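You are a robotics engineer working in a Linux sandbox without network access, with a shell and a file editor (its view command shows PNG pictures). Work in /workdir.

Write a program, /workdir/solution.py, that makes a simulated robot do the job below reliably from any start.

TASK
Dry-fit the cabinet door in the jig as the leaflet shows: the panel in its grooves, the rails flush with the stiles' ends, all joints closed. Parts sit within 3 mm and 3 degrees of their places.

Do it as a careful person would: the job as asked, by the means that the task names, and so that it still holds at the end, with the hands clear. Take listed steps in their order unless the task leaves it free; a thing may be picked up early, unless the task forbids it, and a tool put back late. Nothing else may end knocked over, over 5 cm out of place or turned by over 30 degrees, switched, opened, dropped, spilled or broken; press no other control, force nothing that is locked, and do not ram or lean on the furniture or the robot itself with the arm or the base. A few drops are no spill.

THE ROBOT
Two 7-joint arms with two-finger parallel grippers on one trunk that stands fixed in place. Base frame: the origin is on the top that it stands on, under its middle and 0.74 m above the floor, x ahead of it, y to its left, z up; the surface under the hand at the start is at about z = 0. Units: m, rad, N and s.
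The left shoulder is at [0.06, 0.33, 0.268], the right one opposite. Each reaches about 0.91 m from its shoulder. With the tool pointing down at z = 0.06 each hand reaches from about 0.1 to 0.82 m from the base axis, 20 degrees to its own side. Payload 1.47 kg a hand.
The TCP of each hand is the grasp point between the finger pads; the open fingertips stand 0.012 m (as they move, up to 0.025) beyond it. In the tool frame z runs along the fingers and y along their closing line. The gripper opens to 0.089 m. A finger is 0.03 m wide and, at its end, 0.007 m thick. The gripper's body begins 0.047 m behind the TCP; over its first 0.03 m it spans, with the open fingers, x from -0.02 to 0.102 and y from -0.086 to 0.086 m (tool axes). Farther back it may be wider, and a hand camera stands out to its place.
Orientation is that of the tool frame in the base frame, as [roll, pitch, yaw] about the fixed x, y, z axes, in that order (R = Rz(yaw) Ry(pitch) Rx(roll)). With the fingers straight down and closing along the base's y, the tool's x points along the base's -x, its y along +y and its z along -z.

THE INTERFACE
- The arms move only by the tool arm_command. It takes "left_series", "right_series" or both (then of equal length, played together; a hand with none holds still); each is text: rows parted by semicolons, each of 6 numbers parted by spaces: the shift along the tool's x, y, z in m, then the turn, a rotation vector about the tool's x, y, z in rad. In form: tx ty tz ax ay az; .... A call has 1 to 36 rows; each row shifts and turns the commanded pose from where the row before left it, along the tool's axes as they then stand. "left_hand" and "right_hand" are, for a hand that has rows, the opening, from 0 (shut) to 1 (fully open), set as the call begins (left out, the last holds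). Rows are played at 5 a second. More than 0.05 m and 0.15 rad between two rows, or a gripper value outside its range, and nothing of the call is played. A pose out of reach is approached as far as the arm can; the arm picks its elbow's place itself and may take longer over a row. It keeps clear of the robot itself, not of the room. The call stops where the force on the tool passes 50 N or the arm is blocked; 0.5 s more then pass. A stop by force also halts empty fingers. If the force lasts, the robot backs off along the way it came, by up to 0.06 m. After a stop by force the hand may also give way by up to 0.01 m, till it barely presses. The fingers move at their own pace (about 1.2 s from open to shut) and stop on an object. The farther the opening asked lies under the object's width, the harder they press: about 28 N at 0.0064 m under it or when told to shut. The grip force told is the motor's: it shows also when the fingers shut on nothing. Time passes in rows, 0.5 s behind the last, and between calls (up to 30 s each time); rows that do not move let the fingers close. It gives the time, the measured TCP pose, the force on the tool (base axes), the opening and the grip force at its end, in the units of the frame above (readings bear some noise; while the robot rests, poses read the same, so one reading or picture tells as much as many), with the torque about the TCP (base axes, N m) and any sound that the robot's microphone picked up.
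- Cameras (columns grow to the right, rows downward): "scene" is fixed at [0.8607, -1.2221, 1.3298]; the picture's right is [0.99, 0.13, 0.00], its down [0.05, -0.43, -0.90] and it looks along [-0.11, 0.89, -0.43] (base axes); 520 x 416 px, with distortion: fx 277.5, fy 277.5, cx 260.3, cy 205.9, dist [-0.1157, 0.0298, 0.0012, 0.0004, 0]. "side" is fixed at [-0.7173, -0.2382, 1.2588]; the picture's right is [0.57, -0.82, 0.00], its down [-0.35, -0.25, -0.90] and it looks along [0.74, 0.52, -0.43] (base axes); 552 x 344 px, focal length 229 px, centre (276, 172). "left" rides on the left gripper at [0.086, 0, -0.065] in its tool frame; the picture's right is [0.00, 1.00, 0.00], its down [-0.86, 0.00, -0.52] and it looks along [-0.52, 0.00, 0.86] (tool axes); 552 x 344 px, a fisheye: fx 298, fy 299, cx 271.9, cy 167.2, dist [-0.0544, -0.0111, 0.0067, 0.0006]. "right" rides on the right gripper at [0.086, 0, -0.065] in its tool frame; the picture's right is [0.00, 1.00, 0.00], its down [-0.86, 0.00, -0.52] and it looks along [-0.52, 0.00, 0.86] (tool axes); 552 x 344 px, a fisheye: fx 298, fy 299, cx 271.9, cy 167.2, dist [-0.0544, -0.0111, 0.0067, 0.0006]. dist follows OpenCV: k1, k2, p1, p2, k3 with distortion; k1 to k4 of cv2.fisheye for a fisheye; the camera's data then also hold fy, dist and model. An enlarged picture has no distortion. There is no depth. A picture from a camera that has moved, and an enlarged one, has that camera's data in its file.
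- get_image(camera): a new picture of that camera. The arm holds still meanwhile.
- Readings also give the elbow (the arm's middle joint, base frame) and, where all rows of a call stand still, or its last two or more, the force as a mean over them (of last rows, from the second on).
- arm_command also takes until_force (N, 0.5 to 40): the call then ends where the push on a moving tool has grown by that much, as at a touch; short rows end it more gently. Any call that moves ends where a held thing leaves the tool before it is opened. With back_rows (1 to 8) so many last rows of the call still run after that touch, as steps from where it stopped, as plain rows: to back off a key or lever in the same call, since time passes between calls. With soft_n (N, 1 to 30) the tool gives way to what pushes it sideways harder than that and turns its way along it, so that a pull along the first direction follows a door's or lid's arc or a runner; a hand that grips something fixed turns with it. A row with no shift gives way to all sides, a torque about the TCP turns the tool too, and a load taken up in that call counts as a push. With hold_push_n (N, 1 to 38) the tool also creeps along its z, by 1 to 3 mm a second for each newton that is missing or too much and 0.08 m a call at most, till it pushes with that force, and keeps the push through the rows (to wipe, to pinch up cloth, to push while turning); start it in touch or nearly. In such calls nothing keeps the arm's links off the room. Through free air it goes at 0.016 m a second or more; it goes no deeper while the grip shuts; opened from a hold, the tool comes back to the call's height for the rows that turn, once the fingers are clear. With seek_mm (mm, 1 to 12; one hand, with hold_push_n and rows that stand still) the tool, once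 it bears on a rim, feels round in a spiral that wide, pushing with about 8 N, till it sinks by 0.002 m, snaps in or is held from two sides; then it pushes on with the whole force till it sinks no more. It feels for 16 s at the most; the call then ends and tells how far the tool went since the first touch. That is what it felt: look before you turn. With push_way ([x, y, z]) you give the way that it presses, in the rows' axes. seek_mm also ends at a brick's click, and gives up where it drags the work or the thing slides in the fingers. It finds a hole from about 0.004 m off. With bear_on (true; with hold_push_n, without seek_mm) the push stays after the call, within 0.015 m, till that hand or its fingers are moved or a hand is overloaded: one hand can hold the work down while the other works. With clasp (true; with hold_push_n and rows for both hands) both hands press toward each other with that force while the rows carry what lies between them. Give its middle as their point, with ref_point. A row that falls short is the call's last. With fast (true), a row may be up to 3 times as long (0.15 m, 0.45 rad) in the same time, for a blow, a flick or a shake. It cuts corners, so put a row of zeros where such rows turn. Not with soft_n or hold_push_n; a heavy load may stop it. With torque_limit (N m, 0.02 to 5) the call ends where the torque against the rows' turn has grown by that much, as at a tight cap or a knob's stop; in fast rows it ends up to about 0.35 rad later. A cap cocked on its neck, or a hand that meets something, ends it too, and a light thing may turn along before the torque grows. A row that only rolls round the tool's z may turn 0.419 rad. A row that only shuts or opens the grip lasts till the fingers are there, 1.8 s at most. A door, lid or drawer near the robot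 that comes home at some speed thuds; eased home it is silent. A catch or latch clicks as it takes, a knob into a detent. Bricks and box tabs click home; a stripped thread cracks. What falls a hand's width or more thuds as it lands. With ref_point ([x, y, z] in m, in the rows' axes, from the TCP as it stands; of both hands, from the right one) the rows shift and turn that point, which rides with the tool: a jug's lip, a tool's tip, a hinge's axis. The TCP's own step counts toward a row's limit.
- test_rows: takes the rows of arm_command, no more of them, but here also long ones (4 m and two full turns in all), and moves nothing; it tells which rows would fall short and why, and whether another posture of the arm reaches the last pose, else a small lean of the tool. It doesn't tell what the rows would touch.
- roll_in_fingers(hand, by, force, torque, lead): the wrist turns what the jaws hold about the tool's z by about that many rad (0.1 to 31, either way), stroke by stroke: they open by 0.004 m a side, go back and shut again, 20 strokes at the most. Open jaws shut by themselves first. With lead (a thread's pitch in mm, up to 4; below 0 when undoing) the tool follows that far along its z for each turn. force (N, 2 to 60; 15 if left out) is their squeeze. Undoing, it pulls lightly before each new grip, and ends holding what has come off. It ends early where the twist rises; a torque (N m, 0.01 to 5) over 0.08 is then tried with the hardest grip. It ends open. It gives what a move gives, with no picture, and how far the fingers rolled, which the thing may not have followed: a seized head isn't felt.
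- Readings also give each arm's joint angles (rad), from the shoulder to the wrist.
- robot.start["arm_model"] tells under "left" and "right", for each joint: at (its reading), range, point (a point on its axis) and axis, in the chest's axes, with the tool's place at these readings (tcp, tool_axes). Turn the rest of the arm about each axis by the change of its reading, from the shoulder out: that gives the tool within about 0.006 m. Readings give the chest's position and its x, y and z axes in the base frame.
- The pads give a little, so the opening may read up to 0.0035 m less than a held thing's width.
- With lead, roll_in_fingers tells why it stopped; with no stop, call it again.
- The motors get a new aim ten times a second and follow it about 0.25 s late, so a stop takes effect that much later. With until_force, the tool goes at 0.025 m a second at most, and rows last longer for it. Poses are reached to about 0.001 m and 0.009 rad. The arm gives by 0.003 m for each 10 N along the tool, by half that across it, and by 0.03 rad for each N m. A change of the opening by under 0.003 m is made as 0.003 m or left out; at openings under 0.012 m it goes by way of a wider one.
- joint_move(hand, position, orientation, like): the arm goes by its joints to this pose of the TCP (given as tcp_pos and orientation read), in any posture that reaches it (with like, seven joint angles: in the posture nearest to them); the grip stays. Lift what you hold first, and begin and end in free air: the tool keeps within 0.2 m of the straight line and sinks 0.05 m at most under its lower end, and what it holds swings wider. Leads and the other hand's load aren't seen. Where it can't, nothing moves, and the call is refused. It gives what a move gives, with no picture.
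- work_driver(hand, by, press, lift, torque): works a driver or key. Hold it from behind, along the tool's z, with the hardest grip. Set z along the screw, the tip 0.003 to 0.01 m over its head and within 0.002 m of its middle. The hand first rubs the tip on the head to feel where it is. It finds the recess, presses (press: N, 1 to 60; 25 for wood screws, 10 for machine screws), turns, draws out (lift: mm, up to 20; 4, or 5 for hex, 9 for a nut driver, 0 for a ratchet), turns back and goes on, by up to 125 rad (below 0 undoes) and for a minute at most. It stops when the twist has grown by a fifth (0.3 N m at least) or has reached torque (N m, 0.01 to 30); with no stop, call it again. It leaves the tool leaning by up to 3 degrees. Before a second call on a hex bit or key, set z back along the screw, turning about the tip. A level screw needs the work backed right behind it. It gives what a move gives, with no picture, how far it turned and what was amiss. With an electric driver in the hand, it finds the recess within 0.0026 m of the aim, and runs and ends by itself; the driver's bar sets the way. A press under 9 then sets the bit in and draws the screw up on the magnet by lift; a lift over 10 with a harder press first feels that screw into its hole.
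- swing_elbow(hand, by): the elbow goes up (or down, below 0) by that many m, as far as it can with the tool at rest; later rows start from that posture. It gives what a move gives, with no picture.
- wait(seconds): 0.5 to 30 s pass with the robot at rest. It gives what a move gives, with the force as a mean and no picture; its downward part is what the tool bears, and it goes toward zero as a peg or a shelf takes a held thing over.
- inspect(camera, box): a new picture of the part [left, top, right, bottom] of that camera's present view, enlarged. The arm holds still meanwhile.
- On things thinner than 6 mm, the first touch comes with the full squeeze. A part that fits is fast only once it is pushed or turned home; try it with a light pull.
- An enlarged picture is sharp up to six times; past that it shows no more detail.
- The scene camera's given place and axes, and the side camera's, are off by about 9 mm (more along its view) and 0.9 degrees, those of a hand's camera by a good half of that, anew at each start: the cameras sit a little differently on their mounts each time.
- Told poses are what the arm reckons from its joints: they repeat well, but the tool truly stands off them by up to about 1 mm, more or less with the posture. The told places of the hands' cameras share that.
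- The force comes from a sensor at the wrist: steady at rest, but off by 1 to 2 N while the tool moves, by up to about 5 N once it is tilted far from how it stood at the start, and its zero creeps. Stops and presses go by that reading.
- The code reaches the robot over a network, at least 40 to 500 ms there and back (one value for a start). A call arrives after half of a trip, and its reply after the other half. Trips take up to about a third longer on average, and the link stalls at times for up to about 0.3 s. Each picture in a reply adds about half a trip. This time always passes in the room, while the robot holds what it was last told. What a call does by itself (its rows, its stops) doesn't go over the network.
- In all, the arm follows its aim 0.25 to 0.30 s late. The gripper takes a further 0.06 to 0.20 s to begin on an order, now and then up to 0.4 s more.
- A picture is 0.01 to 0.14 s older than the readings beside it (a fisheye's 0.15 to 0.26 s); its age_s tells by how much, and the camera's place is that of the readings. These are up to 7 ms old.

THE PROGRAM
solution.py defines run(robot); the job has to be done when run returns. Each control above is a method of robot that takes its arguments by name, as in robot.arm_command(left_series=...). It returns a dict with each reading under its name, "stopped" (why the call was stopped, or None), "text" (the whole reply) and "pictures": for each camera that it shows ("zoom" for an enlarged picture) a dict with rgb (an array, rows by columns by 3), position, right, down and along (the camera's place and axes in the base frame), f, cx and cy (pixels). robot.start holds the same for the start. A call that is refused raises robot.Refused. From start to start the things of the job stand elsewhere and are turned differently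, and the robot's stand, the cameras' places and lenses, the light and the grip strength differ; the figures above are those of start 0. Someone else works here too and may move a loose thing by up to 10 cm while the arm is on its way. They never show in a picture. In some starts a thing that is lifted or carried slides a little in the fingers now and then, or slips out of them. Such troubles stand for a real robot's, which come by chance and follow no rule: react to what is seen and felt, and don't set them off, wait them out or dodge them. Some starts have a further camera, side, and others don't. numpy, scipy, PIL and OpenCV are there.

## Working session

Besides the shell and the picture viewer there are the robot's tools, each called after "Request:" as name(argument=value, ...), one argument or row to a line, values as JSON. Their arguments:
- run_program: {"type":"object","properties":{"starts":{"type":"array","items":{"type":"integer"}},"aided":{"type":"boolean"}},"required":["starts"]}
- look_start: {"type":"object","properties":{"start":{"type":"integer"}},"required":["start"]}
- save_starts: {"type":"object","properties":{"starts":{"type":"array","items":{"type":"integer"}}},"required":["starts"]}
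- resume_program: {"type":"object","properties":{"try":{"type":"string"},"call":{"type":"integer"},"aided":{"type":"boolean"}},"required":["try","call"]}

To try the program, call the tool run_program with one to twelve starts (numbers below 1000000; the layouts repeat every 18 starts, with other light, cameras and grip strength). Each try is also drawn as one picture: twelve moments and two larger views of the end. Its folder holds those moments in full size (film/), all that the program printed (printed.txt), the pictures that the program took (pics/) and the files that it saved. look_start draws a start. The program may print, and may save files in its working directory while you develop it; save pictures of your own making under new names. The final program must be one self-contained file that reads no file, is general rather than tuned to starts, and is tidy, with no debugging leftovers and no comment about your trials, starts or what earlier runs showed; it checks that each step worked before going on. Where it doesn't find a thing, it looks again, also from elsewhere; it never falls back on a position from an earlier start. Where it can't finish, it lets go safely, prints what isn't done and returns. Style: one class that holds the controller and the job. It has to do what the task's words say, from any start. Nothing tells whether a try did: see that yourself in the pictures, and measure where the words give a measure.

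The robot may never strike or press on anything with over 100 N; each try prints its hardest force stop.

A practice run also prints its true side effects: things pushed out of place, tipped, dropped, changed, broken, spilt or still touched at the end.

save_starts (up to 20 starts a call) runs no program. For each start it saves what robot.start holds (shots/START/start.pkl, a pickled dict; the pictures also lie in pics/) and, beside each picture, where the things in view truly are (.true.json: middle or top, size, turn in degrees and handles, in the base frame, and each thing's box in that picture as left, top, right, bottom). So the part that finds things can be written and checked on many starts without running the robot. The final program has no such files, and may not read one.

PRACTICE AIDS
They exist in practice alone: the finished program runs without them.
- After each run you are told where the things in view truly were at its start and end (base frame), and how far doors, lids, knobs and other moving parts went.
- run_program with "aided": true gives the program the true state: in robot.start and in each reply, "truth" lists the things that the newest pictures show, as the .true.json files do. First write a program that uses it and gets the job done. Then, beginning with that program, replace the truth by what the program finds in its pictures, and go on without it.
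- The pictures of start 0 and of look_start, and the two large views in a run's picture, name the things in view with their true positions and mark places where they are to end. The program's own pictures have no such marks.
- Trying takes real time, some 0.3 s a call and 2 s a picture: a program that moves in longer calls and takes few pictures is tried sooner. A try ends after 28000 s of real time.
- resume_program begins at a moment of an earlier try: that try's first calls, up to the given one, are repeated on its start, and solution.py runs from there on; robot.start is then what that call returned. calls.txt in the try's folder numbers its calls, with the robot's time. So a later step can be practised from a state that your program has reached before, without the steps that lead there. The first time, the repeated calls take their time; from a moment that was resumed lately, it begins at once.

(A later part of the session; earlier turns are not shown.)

```bash
cd /workdir && wc -l src/* && ls runs | tail -15
```

```text
    78 src/00_head.py
   125 src/10_shape.py
   403 src/20_arm.py
    49 src/30_look.py
   180 src/40_fit.py
   182 src/45_find.py
   107 src/50_grasp.py
   428 src/60_handle.py
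   139 src/70_job.py
    83 src/80_run.py
  1774 total
032_start5
032_start6
032_start7
033_start100
033_start101
033_start102
033_start103
033_start104
033_start105
033_start106
033_start107
033_start108
033_start109
033_start110
033_start111
```

```bash
cd /workdir && cat src/60_handle* && cat src/80_run*
```

```text
    # ------------------------------------------------------------------ handling parts

    def check_grips(self):
        for hand, arm in self.arms.items():
            if arm.load and self.state[hand + '_grip_width'] < arm.load.grasp.width - 0.005:
                name, arm.load, self.last_seen = arm.load.kind.name, None, self.tool(hand)[:2, 3]
                raise RuntimeError(f'the {name} slipped out of the {hand} hand')

    def grip(self, hand, opening):
        """Set the fingers and wait for them."""
        self.play(hand, [self.tool(hand)], opening=opening)

    def feel(self, hand, poses, step=0.005, force=8):
        """Move slowly and stop at a touch. Returns whether there was one."""
        return bool(self.play(hand, poses, step, until_force=force))

    def has_room(self, hand, poses):
        """Whether rows from the present posture get through these poses with the arm clear."""
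        postures = self.predict(hand, self.joints(hand), self.line([self.tool(hand), *poses]))
        return postures is not None and self.gaps(hand, postures, low=True).min() > 0.006

    def force(self, hand):
        self.state = self.at_rest = self.robot.wait(seconds=0.5)
        return np.array(self.state[hand + '_contact_force'])

    @staticmethod
    def slips(part):
        """The poses to which a part may have slid or swung between the fingers that hold it."""
        pivot, shifts = frame(part.grasp.touch, part.grasp.pose[:3, :3]), np.linspace(-0.024, 0.024, 13)
        moves = np.tile([frame(turn=[0, angle, 0]) for angle in np.linspace(-0.6, 0.6, 31)], (13, 13, 1, 1, 1))
        moves[..., 0, 3], moves[..., 2, 3] = shifts[:, None, None], shifts[:, None]
        return part.pose @ pivot @ moves.reshape(-1, 4, 4) @ inverse(pivot)

    def sight(self, hand, part):
        """Correct a part's pose by what the hand that is to take it sees."""
        views, others = [self.picture(hand, part.pose[:3, 3], 0.55)], self.things(part)
        before = part.pose  #D
        if self.arms[self.OTHER[hand]].load is part:
            self.search(part, views, self.slips(part), self.LOOSE / 2, others)
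        else:
            self.adjust([part], views, [(part, self.AT_HAND)], (8, 6, 4, 3, 2, 2), others)
        print('   sight', hand, round(self.support(part, views, others), 2), mm(inverse(before) @ part.pose))  #D
        if self.support(part, views, others) < 0.45:
            raise RuntimeError(f'the {part.kind.name} is no longer where it was')

    def take(self, part, hold, posture):
        """Go to a part, looking at it on the way, and close the fingers on it."""
        hand, grasp, back = hold.hand, hold.grasp, frame([0, 0, -0.06])
        self.travel(hand, posture)
        came = [self.tool(hand)]
        try:
            self.sight(hand, part)
            tool = part.pose @ grasp.pose
            if not self.has_room(hand, [tool @ back, tool]) or self.feel(hand, [tool @ back]):
                raise RuntimeError(f'something is in the way to the {part.kind.name}')
            came.append(self.tool(hand))
            self.sight(hand, part)
            tool = part.pose @ grasp.pose
            self.grip(hand, hold.openings[0])
            part.tare = self.force(hand)
            self.feel(hand, [tool @ back, tool], 0.003, 6)
            if length(self.tool(hand)[:3, 3] - tool[:3, 3]) > 0.005:
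                raise RuntimeError(f'the fingers do not get round the {part.kind.name}')
            self.grip(hand, 0)
            print('   gripped', self.state[hand + '_grip_width'], self.state[hand + '_contact_force'], mm(inverse(tool) @ self.tool(hand)))  #D
            if not -0.0045 < self.state[hand + '_grip_width'] - grasp.width < 0.003:
                self.grip(hand, hold.openings[0])
                raise RuntimeError(f'the fingers missed the {part.kind.name}')
        except RuntimeError:
            self.feel(hand, came[::-1], force=20)
            raise
        finally:
            self.forget(part)
        part.grasp, part.in_hand, self.arms[hand].load = grasp, inverse(grasp.pose), part

    def release(self, hand, opening, back):
        """Let go of what a hand holds and draw the fingers off it."""
        self.arms[hand].load = None
        self.grip(hand, opening)
        self.play(hand, [self.tool(hand) @ frame([0, 0, -back])], 0.008)

    def rise(self, hand):
        """Go straight up till the hand and its load are over the work."""
        for _ in range(3):
            middles, radii = self.body(hand, self.joints(hand))
            lifts = np.arange(0, 0.25, 0.005)
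            room = np.min([self.distance(box, middles[0, 6] + lifts[:, None, None] * [0, 0, 1]) - radii[6]
                           for box in self.work_space()], (0, 2))
            lift = lifts[np.argmax(room > 0.025)]
            if not lift or not self.feel(hand, [frame([0, 0, lift]) @ self.tool(hand)], force=15):
                return
        raise RuntimeError(f'the {hand} hand is caught')

    def lift(self, hold):
        """Lift the part just gripped, upright so that it does not jam in a slot, and feel that nothing hangs on it."""
        hand, part = hold.hand, self.arms[hold.hand].load
        across, tool = part.pose[:3, 1], self.tool(hand)
        if abs(across[2]) < 0.25:
            up, lowest = unit([0, 0, 1] - across[2] * across), moved(part.pose, part.shape.corners)[:, 2].min()
            foot = part.pose[:3, 3] - up * (part.pose[2, 3] - lowest - 0.007)
            tool = frame(foot, np.cross(up, [0, 0, 1])) @ frame(-foot) @ tool
        caught = self.feel(hand, [frame([0, 0, 0.001]) @ tool, frame([0, 0, 0.025]) @ tool], force=12)
        weight = (part.tare - self.force(hand))[2]
        print('   weight', part.kind.name, round(weight, 2), caught)  #D
        if caught or weight > 0.9 + 7500 * part.kind.size.prod():
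            self.feel(hand, [tool])
            self.release(hand, hold.openings[0], 0.05)
            raise RuntimeError(f'something holds on to the {part.kind.name}')
        self.rise(hand)

    def fetch(self, part, giver, taker, meeting):
        """Pick a part up and, where it needs another grasp, hand it over."""
        self.park(self.OTHER[giver.hand])
        self.take(part, giver, giver.postures[0])
        part.home = part.pose
        self.lift(giver)
        if meeting:
            self.travel(giver.hand, meeting[0])
            part.pose = self.tool(giver.hand) @ part.in_hand
            self.take(part, taker, meeting[1])
            self.release(giver.hand, giver.openings[0], 0.11)
            self.grip(giver.hand, 0.089)
            self.park(giver.hand)

    def inland(self, points):
        """How far points are from the bench's edges."""
        x, y, _ = moved(inverse(self.wall.pose), points).T
        return np.min([0.702 - x, y + 1.08, 0.143 - y], 0)

    def open_places(self, part, pose):
        """The part's pose shifted to rest on free pieces of the bench, the roomiest and nearest first."""
        spots = self.places(np.arange(0.31, 0.62, 0.02), np.arange(-0.5, 0.66, 0.02), [0])[:, :3, 3]
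        shifts = spots[self.inland(spots) > 0.09] - [*pose[:2, 3], moved(pose, part.shape.corners)[:, 2].min()]
        taken = np.vstack([moved(thing.pose, thing.shape.points * scale)[:, :2]
                           for thing in self.things(part) for scale in (1, 0.5)])
        room = np.array([cdist((moved(pose, part.shape.filling) + shift)[:, :2], taken).min() for shift in shifts])
        order = np.argsort(0.15 * length(shifts) - np.minimum(room, 0.06))
        return [frame(shift) @ pose for shift in shifts[order[room[order] > 0.028]]]

    def put_down(self, hand):
        """Set a held part down where it came from, or else on a free piece of the bench."""
        part = self.arms[hand].load
        part.pose, grasp = self.tool(hand) @ part.in_hand, Record(pose=inverse(part.in_hand), width=part.grasp.width)
        for pose in [part.home, *self.open_places(part, part.pose)[:200:4]]:
            crowding, opening = self.crowding(grasp, pose, [self.bench, *self.things()])
            posture, cost = self.posture_for(hand, *self.way_down(part, pose, grasp))
            if crowding + cost < np.inf:
                self.travel(hand, posture)
                self.feel(hand, [frame([0, 0, -0.01]) @ pose @ grasp.pose], 0.003, 5)
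                self.last_seen = pose[:2, 3]
                self.release(hand, opening, 0.05)
                return self.rise(hand)
        raise RuntimeError(f'there is no place to put the {part.kind.name} down')

    # ------------------------------------------------------------------ parts that no hand can grasp

    @staticmethod
    def apart(part, pose):
        """How far a part's corners have to go at most to reach a pose, and the like pose for which that is least."""
        poses = pose @ part.kind.alike
        spans = length(moved(poses - part.pose, part.shape.corners)).max(1)
        return spans.min(), poses[spans.argmin()]

    def strokes(self, part, tools, opening, cost):
        """How either hand can come down, go through these tool poses and rise, touching nothing but the part."""
        high = frame([0, 0, self.door_height + 0.045 - tools[0][2, 3]])
        tools = [high @ tools[0], *tools, frame([0, 0, 0.08]) @ tools[-1]]
        if self.room_between(self.hand_shape(opening), self.line(tools), self.things(part)) < 0.003:
            return []
        found = [(hand, *self.posture_for(hand, *tools, other=self.arms[self.OTHER[hand]].rest)) for hand in self.arms]
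        return [Record(hand=hand, posture=posture, cost=cost + effort, opening=opening, tools=tools[1:-1])
                for hand, posture, effort in found if posture is not None]

    def touch_down(self, part, stroke):
        """Begin a stroke: come down till the fingers touch. Returns the force that the hand felt in the air."""
        hand, tool = stroke.hand, stroke.tools[0]
        self.park(self.OTHER[hand])
        self.travel(hand, stroke.posture)
        self.forget(part)
        self.sight(hand, part)
        if not self.has_room(hand, stroke.tools):
            raise RuntimeError(f'the {hand} arm has no room at the {part.kind.name}')
        self.grip(hand, stroke.opening)
        tare = self.force(hand)
        if not self.feel(hand, [frame([0, 0, 0.006]) @ tool], force=5):
            self.feel(hand, [frame([0, 0, -0.01]) @ tool], 0.001, 3)
        print('   touch', hand, mm(inverse(tool) @ self.tool(hand)), self.force(hand) - tare)  #D
        if self.tool(hand)[2, 3] > tool[2, 3] + 0.004:
            raise RuntimeError(f'something is in the way to the {part.kind.name}')
        return tare

    def presses(self, part):
        """Tool poses, with opening and cost, that set both fingertips on a part's upper face."""
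        axis = np.abs(part.pose[2, :3]).argmax()
        up, side = np.eye(3)[axis] * np.sign(part.pose[2, axis]), np.eye(3)[axis - 1]
        face = frame(up * part.kind.size / 2, np.c_[side, np.cross(up, side), up])
        for lean, bearing in itertools.product((0.1, -0.1, 0.45, -0.45, 0.8, -0.8), np.arange(8) * np.pi / 4):
            tips = face @ frame(turn=[0, 0, bearing]) @ frame(turn=[0, np.pi + lean, 0])
            opening = np.clip((part.kind.size / (np.abs(tips[:3, 1]) + 1e-9)).min() - 0.025, 0, 0.08)
            yield part.pose @ tips @ frame([-0.015 * np.sign(tips[:3, 0] @ -up), 0, -self.fingertip(opening)]), opening, 8 * abs(lean)

    def drag_ways(self, part, flat):
        """Lists of poses that lead a part to where it can be stood up or grasped, or else into the open."""
        goals = [pose for pose in self.open_places(part, flat) if 0.04 < length((pose - flat)[:2, 3]) < 0.3]
        if part.kind is self.panel:
            berths = [berth for berth in self.berths(part)[:22] if self.pivots(part, berth)]
            for berth, along in itertools.product(berths if part.pose is flat else (), (0, 0.07, -0.07)):
                goal = self.apart(part, frame(0.008 * berth.edge[:3, 2]) @ berth.pose)[1]
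                turn = motion(goal @ inverse(flat))[3:]
                # A part turns with the fingertips only while it slides, so it goes to and fro meanwhile.
                yield [frame(goal[:3, 3] + berth.edge[:3, :3] @ [along + 0.02 * (-1) ** k, 0, 0.035], turn * share)
                       @ frame(turn=flat[:3, :3]) for k, share in enumerate(np.linspace(0, 1, int(7 * length(turn)) + 2))] + [goal]
            good = sorted(goals, key=lambda pose: length((pose - berths[0].pose)[:3, 3])) if berths else []
        else:
            good = (pose for pose in goals[:45:3] if self.holds(part, [pose], [self.bench, *self.things(part)], False))
        for goal in itertools.chain(good, goals[self.relooks % 5:100:5]):
            yield [frame((goal - flat)[:3, 3] * [1, 1, 0]) @ part.pose]

    def drag(self, part):
        """Draw a part to a better place under the fingertips. Returns whether there was a way."""
        axis = np.abs(part.pose[2, :3]).argmax()
        flat = part.pose @ frame(turn=np.cross(part.pose[2, :3], np.eye(3)[axis] * -np.sign(part.pose[2, axis])))
        flat[2, 3] = part.kind.size[axis] / 2
        if abs(part.pose[2, axis]) > 0.9988 and part.pose[2, 3] < flat[2, 3] + 0.005:
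            part.pose = flat
        presses = [press for press in self.presses(part) if self.strokes(part, press[:1], *press[1:])]
        for way in self.drag_ways(part, flat) if presses else ():
            way = np.array([part.pose, *way])
            if self.room_between(part.shape, frame([0, 0, 0.002]) @ self.line(way, 0.012), self.things(part)) < -0.002:
                continue
            strokes = list(itertools.islice((stroke for tool, opening, cost in presses
                                             for stroke in self.strokes(part, way @ inverse(way[0]) @ tool, opening, cost)), 8))
            if strokes:
                stroke = min(strokes, key=lambda stroke: stroke.cost)
                hand, first = stroke.hand, stroke.tools[0]
                print('   drag', hand, part.kind.name, part.pose[:3, 3], 'to', way[-1][:3, 3], round(motion(way[-1] @ inverse(part.pose))[5], 2), first[:3, 2], round(stroke.opening, 3), round(stroke.cost))  #D
                push = 9 if part.pose is flat else 5
                self.touch_down(part, stroke)
                self.play(hand, frame((self.tool(hand) - first)[:3, 3]) @ np.array([first] * 3 + stroke.tools), 0.006,
                          hold_push_n=push, push_way=(-first[2, :3]).tolist())
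                print('   dragged', self.state['stopped'], self.state[hand + '_contact_force'], self.state[hand + '_torque'], mm(inverse(stroke.tools[-1]) @ self.tool(hand)))  #D
                self.last_seen = way[-1, :2, 3]
                return True
        return False

    def berths(self, part):
        """Where the panel can lie flat against the jig's side, the nearest first. At that edge y points up and z away."""
        berths = []
        for yaw, along, (span, turn) in itertools.product((0, np.pi), np.linspace(-0.1, 0.1, 11), ((0.094, 0), (0.144, np.pi / 2))):
            edge = self.jig.pose @ frame(turn=[0, 0, yaw]) @ frame([along, -0.07, 0.003], [np.pi / 2, 0, 0])
            pose = edge @ frame([0, 0, span / 2], [0, turn, 0])
            if (self.inland(moved(edge, np.array([[0, 0, span + 0.03]])))[0] > 0.01
                    and self.room_between(part.shape, frame(0.008 * edge[:3, 2]) @ pose, self.things(part)) > 0.003):
                berths.append(Record(edge=edge, span=span, pose=pose, away=self.apart(part, pose)[0]))
        return sorted(berths, key=lambda berth: berth.away + berth.span + 2 * length((berth.edge - self.jig.pose)[:3, 3]))

    def pivots(self, part, berth):
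        """The strokes by which the fingers' sides shove the panel home into a berth and raise it like a ladder."""
        span = berth.span
        tips = [(-0.003, span + berth.away + 0.01), (-0.003, span), (0.7 * span, 0.7 * span), (span - 0.02, 0.005)]
        strokes = []
        for side in (1, -1):
            tool = frame(turn=[np.pi / 2 - 0.04, 0, 0]) @ frame([0, 0.015, -self.fingertip(0.056)], [0, 0, side * np.pi / 2])
            strokes += self.strokes(part, [berth.edge @ frame([0, *tip]) @ tool for tip in tips], 0.056, 0)
        return strokes

    def stand_up(self, part):
        """Raise a flat panel onto its edge, if it lies in a berth. Returns whether it does."""
        options = [(stroke.cost + 200 * berth.away, berth, stroke) for berth in self.berths(part) if berth.away < 0.005 / berth.span
                   for stroke in self.pivots(part, berth)]
        if not options:
            return False
        _, berth, stroke = min(options, key=lambda option: option[0])
        hand, up, out = stroke.hand, berth.edge[:3, 1], berth.edge[:3, 2]
        print('   stand up', hand, berth.pose[:3, 3], berth.span, round(berth.away, 3), out, stroke.tools[0][:3, 0], round(stroke.cost))  #D
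        tare = self.touch_down(part, stroke)
        to_go = [1, berth.away + 0.01]
        while to_go[-1] < to_go[-2] - 0.001:
            self.play(hand, [frame(0.002 * (up + out)) @ self.tool(hand)])
            self.feel(hand, [frame(-(to_go[-1] + 0.008) * out) @ self.tool(hand)], 0.001, 3)
            self.feel(hand, [frame(-0.005 * up) @ self.tool(hand)], 0.0005, 3)
            to_go.append((self.tool(hand) - stroke.tools[1])[:3, 3] @ out)
        print('   shoves', np.round(to_go, 4))  #D
        if abs(to_go[-1]) > 0.005:
            raise RuntimeError('the panel does not come flush with the jig')
        end = frame((stroke.tools[-1] - stroke.tools[1])[:3, 3]) @ self.tool(hand)
        t0 = self.tool(hand)  #D
        print('   home', mm(inverse(stroke.tools[1]) @ t0))  #D
        rays = [np.cos(angle) * out + np.sin(angle) * up for angle in (0, 0, 0.03, *np.arange(0.1, 1.1, 0.12))]
        for ray, next_ray in zip(rays, rays[1:]):
            push = (self.force(hand) - tare) @ ray
            print('   arc', round(push, 1), np.round((self.state[hand + '_contact_force'] - tare) @ berth.edge[:3, :3], 1), np.round(1000 * ((self.tool(hand) - t0)[:3, 3] @ berth.edge[:3, :3] + [0, 0, berth.span]), 1), self.picture(hand, self.tool(hand)[:3, 3] - [0, 0, 0.03], 0.4) and '')  #D
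            if push < 1 and ray[2] > 0.6:
                break
            give = np.clip((push - 5) / 5000, -0.001, 0.001)
            self.play(hand, [frame(berth.span * (next_ray - ray) + give * next_ray) @ self.tool(hand)], 0.003)
        if not self.feel(hand, [frame(0.012 * out) @ end], 0.002, 5):
            self.feel(hand, [end], 0.0007, 5)
        print('   end', self.state['stopped'], self.force(hand) - tare, mm(inverse(end) @ self.tool(hand)), self.picture(hand, self.tool(hand)[:3, 3] - [0, 0, 0.03], 0.5) and '')  #D
        self.play(hand, [frame(0.008 * out), frame(0.012 * out + 0.06 * up)] @ self.tool(hand), 0.003)
        return True

    # ------------------------------------------------------------------ building the door

    def watch(self, hand):
        """Bring a camera to where it sees the door's face."""
        own_side = unit(np.array([0.25, 1 if hand == 'left' else -1, 0]))
        ways = [frame(turn=[0, 0, yaw])[:3, 0] for yaw in np.arange(24) * np.pi / 12]
        offsets = np.array([way * reach + [0, 0, height] for way in ways for reach, height in ((0.33, 0.19), (0.27, 0.25))])
        merits = np.abs(offsets @ self.change_of_view() @ self.jig.pose[:3, 1]) + 0.6 * offsets @ own_side
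        if not self.aim(hand, self.jig.pose[:3, 3] + [0, 0, 0.11], offsets[np.argsort(-merits)]):
            raise RuntimeError(f'the {hand} hand cannot get a view of the door')

    def door_views(self, working=None):
        """Pictures from both hands, tied to the jig. A working hand looks down past its fingers."""
        views = [self.picture(hand, (self.tool(hand) @ frame([0, 0, 0.08]))[:3, 3], 0.55) if hand == working
                 else self.picture(hand, self.jig.pose[:3, 3] + [0, 0, 0.11], 0.45)
                 for hand in sorted(self.arms, key=lambda hand: hand != working)]
        self.adjust([self.jig], views, [(view, self.IN_VIEW) for view in views], (10, 8, 6, 4, 3, 2, 2),
                    self.things(self.jig) + [arm.load for arm in self.arms.values() if arm.load])
        return views

    def gauge(self, hand):
        """Measure where the held part is, against the jig and in the fingers."""
        part = self.arms[hand].load
        part.pose = self.tool(hand) @ part.in_hand
        views = self.door_views(hand)
        tool = self.camera(views[0]) @ inverse(views[0].told @ views[0].arm.mount.pose) @ self.tool(hand)
        part.pose = tool @ part.in_hand
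        quality = self.search(part, views, self.slips(part), self.IN_GRIP, self.things())
        print('   gauge', round(quality, 2), [round(float(self.support(self.jig, [v], [part, *self.fitted])), 2) for v in views], 'slip', mm(inverse(tool @ part.in_hand) @ part.pose), end=' ')  #D
        if quality < 0.4:
            raise RuntimeError(f'the {part.kind.name} is not to be seen in the hand')
        part.in_hand = inverse(tool) @ part.pose

    def line_up(self, hand, goal):
        """Move the held part till the pictures show it at the goal. Returns the tool's pose for that."""
        part = self.arms[hand].load
        for _ in range(5):
            self.gauge(hand)
            print('off', mm(inverse(goal) @ part.pose))  #D
            miss = length(moved(goal - part.pose, part.shape.corners)).max()
            aim = goal @ inverse(part.pose) @ self.tool(hand)
            way = [frame([0, 0, max(part.pose[2, 3] - goal[2, 3], 0)]) @ aim, aim]
            if not self.has_room(hand, way):
                break
            if self.feel(hand, way, 0.003, 6):
                self.play(hand, [frame([0, 0, 0.008]) @ self.tool(hand)], 0.003)
            elif miss < 0.003:
                return aim
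        raise RuntimeError(f'the {part.kind.name} does not come into line')

    def lower(self, hand, seat, goal):
        """Lower the held part till it sits in its seat; where it lands on an edge, try beside that."""
        for x, y in ((0, 0), (0, 0), (0, 1), (0, -1), (1, 0), (-1, 0)):
            beside = frame(self.jig.pose[:3, :2] @ [x, y] * 0.0012) @ goal
            for height in seat.stages:
                tool = frame([0, 0, -height]) @ self.line_up(hand, frame([0, 0, height]) @ beside)
            for level in [*np.arange(0.004, height - 0.005, 0.025)[::-1], -0.005]:
                if self.feel(hand, [frame([0, 0, level]) @ tool], 0.0015, 8):
                    break
            print('   lower', x, y, mm(inverse(tool) @ self.tool(hand)), self.state[hand + '_contact_force'], self.state[hand + '_torque'], bool(self.state['stopped']))  #D
            short = self.tool(hand)[2, 3] - tool[2, 3]
            if short > 0.0015:
                self.gauge(hand)
                short = moved(self.arms[hand].load.pose - goal, seat.kind.shape.corners)[:, 2].max() - 0.001
                print('short', round(short * 1000, 1))  #D
            if short <= 0.0015:
                return
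            self.rise(hand)
            self.relooks += 1
            self.watch(self.OTHER[hand])
        raise RuntimeError(f'the {seat.name} does not go in')

    def set_in(self, seat, hold):
        """Carry the held part over its seat, line it up under the other hand's eye, lower it and let go."""
        hand, part = hold.hand, self.arms[hold.hand].load
        self.travel(hand, hold.postures[-1])
        self.watch(self.OTHER[hand])
        self.lower(hand, seat, hold.goal)
        self.note_door(seat, part)
        self.release(hand, hold.openings[-1], 0.045)
        self.rise(hand)
        self.grip(hand, 0.089)
        if self.misfits(self.door_views(hand), [seat]):
            self.check_door()

    def note_door(self, seat, part):
        """Note that a part sits in a seat, or none."""
        seat.part = part
        if part:
            part.pose = seat.pose
        self.fitted = [seat.part for seat in self.seats if seat.part]
        self.door_height = max([0.11] + [moved(part.pose, part.shape.corners)[:, 2].max() for part in self.fitted])

    def misfits(self, views, seats):
        """Those of the seats whose part the pictures do not show in its place. Closed joints show no edge."""
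        misfits = []
        for seat in seats:
            shape, others = Record(**vars(seat.kind.shape)), self.things(seat.part)
            for other in others:
                free = self.depth(other.shape, moved(inverse(other.pose) @ seat.pose, shape.points)) > 0.0008
                shape.points, shape.ways = shape.points[free], shape.ways[free]
            seen = Record(shape=shape, pose=seat.pose)
            self.adjust([seen], views, [(seen, self.IN_GRIP / 3)], (6, 5, 4, 3, 2, 2), others)
            along, _, up = (moved(seen.pose - seat.pose, shape.corners) @ self.jig.pose[:3, :3]).T
            print('   check', seat.name, round(self.support(seen, views, others), 2), mm(inverse(seat.pose) @ seen.pose))  #D
            if self.support(seen, views, others) < 0.35 or abs(along.mean()) > 0.0022 or up.max() > 0.003:
                misfits.append(seat)
        return misfits

    def check_door(self):
        """Look at the door from both sides. A part that is off its seat has to be found and fitted anew."""
        for hand in self.arms:
            self.park(hand)
        for hand in self.arms:
            self.watch(hand)
        views = self.door_views()
        if self.support(self.jig, views, self.things(self.jig)) < 0.55:
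            self.find_jig()
            self.lay_out_seats()
            self.watch('right')
            views = self.door_views()
        framed = self.panel if self.seats[-1].part else None
        for seat in self.misfits(views, [seat for seat in self.seats if seat.part and seat.kind is not framed]):
            self.note_door(seat, None)
            self.last_seen = seat.pose[:2, 3]

    # ------------------------------------------------------------------ the job

    def persist(self, step, *arguments):
        """Take a step, three times at most."""
        for tries_left in (2, 1, 0):
            try:
                return step(*arguments)
            except RuntimeError as trouble:
                if not tries_left:
                    raise
                print(f'Setback: {trouble}.')
                self.relooks += 1

    def lay_out_seats(self):
        for seat in self.seats:
            seat.pose = self.jig.pose @ seat.in_jig
            self.note_door(seat, seat.part)

    def fill(self, seat):
        """Bring a part into a seat, for choice the one that stands most nearly as it is needed."""
        parts = [part for part in self.loose if part.kind is seat.kind]
        for part in sorted(parts, key=lambda part: -(seat.pose @ part.kind.alike @ inverse(part.pose))[:, 2, 2].max()):
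            self.examine(part)
            if self.apart(part, seat.pose)[0] < 0.0025:
                self.forget(part)
                return self.note_door(seat, part)
            giver, taker, meeting = self.choose_holds(part, seat)
            print(self.robot.n, seat.name, giver and show(giver, part.pose), meeting and show(taker, taker.goal))  #D
            if giver:
                self.fetch(part, giver, taker, meeting)
                return self.set_in(seat, taker)
        if not any(part.kind is self.panel and self.stand_up(part) or self.drag(part) for part in parts):
            self.loose = []
            raise RuntimeError(f'no {seat.kind.name} can be grasped')
        return self.clear_hands()

    def clear_hands(self):
        """Both hands up, empty and open."""
        hands = [hand for hand, arm in self.arms.items() if arm.rest is not None]
        for hand in sorted(hands, key=lambda hand: self.arms[hand].load is not None):
            self.rise(hand)
            if self.arms[hand].load:
                self.put_down(hand)
            self.grip(hand, 0.089)
            self.park(hand)

    def assemble(self):
        """Fill the seats in their order, and take stock again after each setback."""
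        setbacks, upset = 0, False
        for _ in range(45):
            try:
                if upset:
                    self.clear_hands()
                if self.fitted and upset or len(self.fitted) == len(self.seats):
                    self.check_door()
                upset, empty = False, [seat for seat in self.seats if not seat.part]
                if not empty:
                    return
                self.find_missing_parts()
                self.fill(empty[0])
            except RuntimeError as trouble:
                print(self.robot.n, end=' ')  #D
                print(f'Setback: {trouble}.')
                setbacks, upset, self.relooks = setbacks + 1, True, self.relooks + 1
                if setbacks > 8:  #D
                    raise  #D
                if setbacks > 15:
                    raise

    def run(self):
        try:
            self.get_ready()
            self.lay_out_seats()
            self.assemble()
        except (RuntimeError, self.robot.Refused) as trouble:
            print(f'Giving up: {trouble}.')
        try:
            self.clear_hands()
        except (RuntimeError, self.robot.Refused) as trouble:
            print(f'The hands are not clear: {trouble}.')
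        missing = [seat.name for seat in self.seats if not seat.part]
        print(f'Not fitted: {", ".join(missing)}.' if missing else 'The door is dry-fitted.')
```

```bash
cd /workdir && grep -n "check\|Setback\|examine\|lower\|Not fitted" runs/033_start101/log.txt | head -70; ls runs/033_start101 runs/033_start101/pics | head -20
```

```text
14:<25><26><27>   examine stile 0.9 [-0.2 0.1 0.1|4 -0 -1]
22:   lower 0 0 [0.4 0.5 -1.2|-3 3 0] [0.0, 1.0, 0.0] [-0.13, 0.03, 0.0] True
23:<34><35>   check bottom stile 0.84 [-0.4 -0.3 -0.6|0 3 -0]
24:<36><37><38>   examine rail 0.83 [0.8 -0.3 0.1|19 6 11]
28:343 Setback: the rail is no longer where it was.
29:<41><42>   check bottom stile 0.86 [-0.2 -0.2 -0.4|0 2 1]
32:<47><48><49>   examine rail 0.69 [0.3 -0.0 0.0|12 -0 -5]
45:   lower 0 0 [-0.3 0.4 -0.3|-1 -2 2] [-2.1, -0.4, 5.0] [-0.31, 0.06, 0.0] False
46:<62><63>   check first rail 0.74 [-0.2 -0.3 -0.4|1 2 -0]
47:<64><65><66>   examine rail 0.66 [1.1 0.4 0.6|15 1 -2]
60:   lower 0 0 [0.1 0.1 -0.4|1 1 -2] [-0.8, 0.0, 6.0] [-0.26, 0.11, -0.03] False
61:<79><80>   check second rail 0.83 [-0.5 0.0 0.7|-0 -1 0]
62:<81><82><83>   examine panel 0.81 [-0.3 -0.2 0.5|4 -3 -3]
71:   lower 0 0 [-0.1 0.3 -1.0|-0 -2 6] [-0.4, -0.5, 1.0] [0.13, 0.07, 0.09] True
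72:<92><93>   check panel 0.67 [-0.3 0.0 -0.4|-0 -3 -0]
73:<94><95><96>   examine stile 0.83 [-0.3 -0.2 -0.3|-2 -5 2]
81:   lower 0 0 [-0.2 0.8 0.1|-3 -3 -0] [-1.3, 1.2, 5.4] [-0.48, 0.02, -0.03] False
82:<103><104>   check top stile 0.78 [-0.6 -0.0 0.3|0 -4 0]
83:<105><106>   check bottom stile 0.63 [-0.2 0.0 0.8|0 21 0]
84:   check first rail 0.78 [0.1 -0.0 0.0|0 6 0]
85:   check second rail 0.81 [-0.4 -0.0 -0.1|0 -1 0]
86:   check top stile 0.87 [-0.6 0.1 0.3|0 -2 0]
88:<111><112><113>   examine stile 0.78 [0.1 -0.2 -2.5|-12 4 -10]
90:824 Setback: no stile can be grasped.
91:<114><115>   check first rail 0.67 [0.3 -0.0 -0.0|-0 3 0]
92:   check second rail 0.59 [-0.4 -0.1 0.1|0 0 0]
93:   check top stile 0.87 [-0.6 0.0 0.1|0 -2 0]
95:<119><120><121>   examine stile 0.72 [-3.4 0.5 -0.7|-3133 40 72]
97:869 Setback: no stile can be grasped.
98:<122><123>   check first rail 0.7 [0.4 -0.0 0.4|-0 3 -0]
99:   check second rail 0.57 [-0.5 -0.1 0.1|0 -1 0]
100:   check top stile 0.86 [-0.7 -0.0 0.1|0 -2 0]
102:<128><129><130>   examine stile 0.75 [-0.5 0.2 -0.2|3126 19 -9]
104:919 Setback: no stile can be grasped.
105:<131><132>   check first rail 0.74 [0.2 -0.0 0.1|0 1 0]
106:   check second rail 0.65 [-0.5 -0.0 0.5|0 2 0]
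107:   check top stile 0.83 [-0.6 0.1 -0.1|0 -3 0]
109:<137><138><139>   examine stile 0.75 [0.5 0.1 -1.5|-13 -7 -6]
111:967 Setback: no stile can be grasped.
112:<140><141>   check first rail 0.66 [0.2 -0.0 -0.0|-0 2 -0]
113:   check second rail 0.6 [-0.3 -0.0 0.2|0 0 0]
114:   check top stile 0.83 [-0.7 0.1 0.1|0 -1 0]
116:<146><147><148>   examine stile 0.78 [0.1 -0.1 0.8|-18 -17 -7]
118:1028 Setback: no stile can be grasped.
119:<149><150>   check first rail 0.74 [0.5 -0.0 -0.1|0 -4 -0]
120:   check second rail 0.58 [0.6 -0.1 -0.1|0 3 -0]
121:   check top stile 0.77 [-1.1 -0.0 0.9|-0 3 0]
123:<154><155><156>   examine stile 0.63 [-1.1 0.4 0.4|-3134 -3 5]
125:1081 Setback: no stile can be grasped.
126:<157><158>   check first rail 0.8 [0.1 -0.0 -0.5|0 4 0]
127:   check second rail 0.67 [-0.4 -0.0 0.4|0 1 0]
128:   check top stile 0.86 [-0.6 0.1 0.2|0 -2 0]
130:<162><163><164>   examine stile 0.75 [-0.1 1.1 2.4|3125 -14 13]
132:1130 Setback: no stile can be grasped.
133:<165><166>   check first rail 0.71 [0.2 -0.1 0.1|-0 4 0]
134:   check second rail 0.59 [-0.4 -0.0 0.4|0 1 0]
135:   check top stile 0.85 [-0.6 0.1 -0.1|0 -3 0]
137:<171><172><173>   examine stile 0.76 [-0.5 0.1 -1.1|2 3 -9]
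139:1180 Setback: no stile can be grasped.
141:Not fitted: bottom stile.
runs/033_start101:
calls.txt
end.pkl
film
film.png
log.txt
pics
pics.pkl
printed.txt
solution.py
trace.pkl

runs/033_start101/pics:
000_left.json
000_left.png
000_right.json
000_right.png
000_scene.json
000_scene.png
003_zoom.json
```

```bash
cd /workdir && grep -h "check" runs/03[23]_start*/log.txt | grep "bottom stile" | head -70
```

```text
<34><35>   check bottom stile 0.84 [0.4 -0.0 0.2|0 -2 -0]
<98><99>   check bottom stile 0.76 [1.0 -0.0 1.6|-0 -3 0]
<36><37>   check bottom stile 0.81 [0.1 -0.2 0.4|0 -3 -0]
<92><93>   check bottom stile 0.6 [-0.4 -0.0 -0.9|-0 -11 0]
<34><35>   check bottom stile 0.82 [1.1 0.1 -0.7|-0 -0 -0]
<56><57>   check bottom stile 0.86 [1.2 -0.0 -1.6|0 3 0]
<84><85>   check bottom stile 0.7 [1.0 0.2 -0.4|-0 -4 -0]
<118><119>   check bottom stile 0.63 [1.1 0.2 -0.2|-0 -1 -0]
<183><184>   check bottom stile 0.69 [1.1 -0.0 -1.9|0 8 0]
<30><31>   check bottom stile 0.85 [0.9 -0.1 -0.5|0 0 0]
<86><87>   check bottom stile 0.71 [1.1 -0.0 1.2|0 -7 -0]
<34><35>   check bottom stile 0.73 [-0.9 0.1 -1.2|-0 4 0]
<88><89>   check bottom stile 0.72 [-0.4 -0.0 -0.8|0 0 -0]
<54><55>   check bottom stile 0.76 [0.7 -0.3 -1.0|0 -4 0]
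<76><77>   check bottom stile 0.77 [0.7 0.0 -1.3|-0 -1 0]
<87><88>   check bottom stile 0.73 [-0.7 -0.2 -0.5|0 1 0]
<119><120>   check bottom stile 0.76 [0.7 -0.1 -1.3|0 3 0]
<183><184>   check bottom stile 0.75 [0.8 -0.0 0.5|0 -3 0]
<43><44>   check bottom stile 0.78 [0.2 -0.2 -0.2|0 2 -0]
<90><91>   check bottom stile 0.79 [0.8 -0.1 -0.2|0 -3 -0]
<116><117>   check bottom stile 0.76 [0.6 -0.1 -0.4|0 -4 0]
<126><127>   check bottom stile 0.81 [0.6 -0.1 0.1|0 2 0]
<172><173>   check bottom stile 0.81 [0.5 -0.1 1.8|0 1 -0]
<34><35>   check bottom stile 0.82 [-0.2 0.1 -0.8|-0 1 -1]
<90><91>   check bottom stile 0.63 [-0.0 0.0 1.6|-0 2 0]
<51><52>   check bottom stile 0.71 [1.0 -0.5 -1.3|1 2 1]
<58><59>   check bottom stile 0.69 [0.4 -0.3 -0.7|1 5 0]
<120><121>   check bottom stile 0.71 [0.4 -0.0 1.5|0 9 -0]
<34><35>   check bottom stile 0.82 [-0.4 -0.2 0.1|0 3 -0]
<90><91>   check bottom stile 0.63 [-0.5 0.0 -0.8|0 10 0]
<34><35>   check bottom stile 0.79 [0.4 -0.2 -0.7|0 -4 0]
<90><91>   check bottom stile 0.7 [0.2 0.0 -0.2|-0 0 0]
<32><33>   check bottom stile 0.83 [-0.7 0.2 -0.2|-0 0 -0]
<39><40>   check bottom stile 0.85 [-0.4 0.2 -0.4|-0 0 1]
<97><98>   check bottom stile 0.68 [-0.3 -0.1 1.5|0 2 0]
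<34><35>   check bottom stile 0.84 [-0.4 -0.3 -0.6|0 3 -0]
<41><42>   check bottom stile 0.86 [-0.2 -0.2 -0.4|0 2 1]
<105><106>   check bottom stile 0.63 [-0.2 0.0 0.8|0 21 0]
<53><54>   check bottom stile 0.81 [1.1 -0.2 -0.9|0 -4 0]
<109><110>   check bottom stile 0.68 [0.9 -0.0 1.4|0 2 -0]
<34><35>   check bottom stile 0.83 [-0.8 -0.1 -0.2|0 1 1]
<88><89>   check bottom stile 0.76 [-0.6 0.0 0.3|-0 -6 -0]
<34><35>   check bottom stile 0.78 [0.8 -0.0 -0.2|-0 1 1]
<90><91>   check bottom stile 0.67 [1.3 -0.0 1.5|0 -0 -0]
<36><37>   check bottom stile 0.87 [-0.2 0.2 -0.2|-0 2 -0]
<94><95>   check bottom stile 0.65 [1.1 -0.1 -0.5|0 -1 0]
<34><35>   check bottom stile 0.85 [0.6 -0.2 -0.6|0 1 -1]
<88><89>   check bottom stile 0.69 [0.3 0.0 1.5|-0 5 -0]
<34><35>   check bottom stile 0.73 [0.1 -0.1 -0.9|0 2 1]
<71><72>   check bottom stile 0.81 [1.3 0.1 -0.3|-0 2 0]
<93><94>   check bottom stile 0.77 [-0.0 -0.0 0.4|0 2 0]
<110><111>   check bottom stile 0.68 [0.0 0.1 0.7|-0 8 -0]
<34><35>   check bottom stile 0.77 [0.0 -0.1 0.6|0 -1 -0]
<98><99>   check bottom stile 0.72 [0.6 -0.0 2.3|0 3 -0]
<63><64>   check bottom stile 0.78 [0.1 -0.1 0.5|0 -0 0]
<151><152>   check bottom stile 0.78 [-1.1 -0.0 -1.6|0 2 -0]
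<36><37>   check bottom stile 0.82 [0.1 0.0 -0.9|-0 3 -1]
<58><59>   check bottom stile 0.77 [-0.4 0.4 -0.8|-1 2 -1]
<86><87>   check bottom stile 0.84 [-0.1 0.1 -1.2|-0 1 0]
<97><98>   check bottom stile 0.83 [-0.1 0.1 -1.3|-0 1 0]
<142><143>   check bottom stile 0.8 [-0.4 0.1 -1.0|-0 2 0]
<188><189>   check bottom stile 0.78 [-0.5 -0.0 0.4|0 1 -0]
<33><34>   check bottom stile 0.8 [0.7 -0.1 -0.2|-0 3 2]
<113><114>   check bottom stile 0.73 [0.6 -0.0 0.5|0 -1 0]
```

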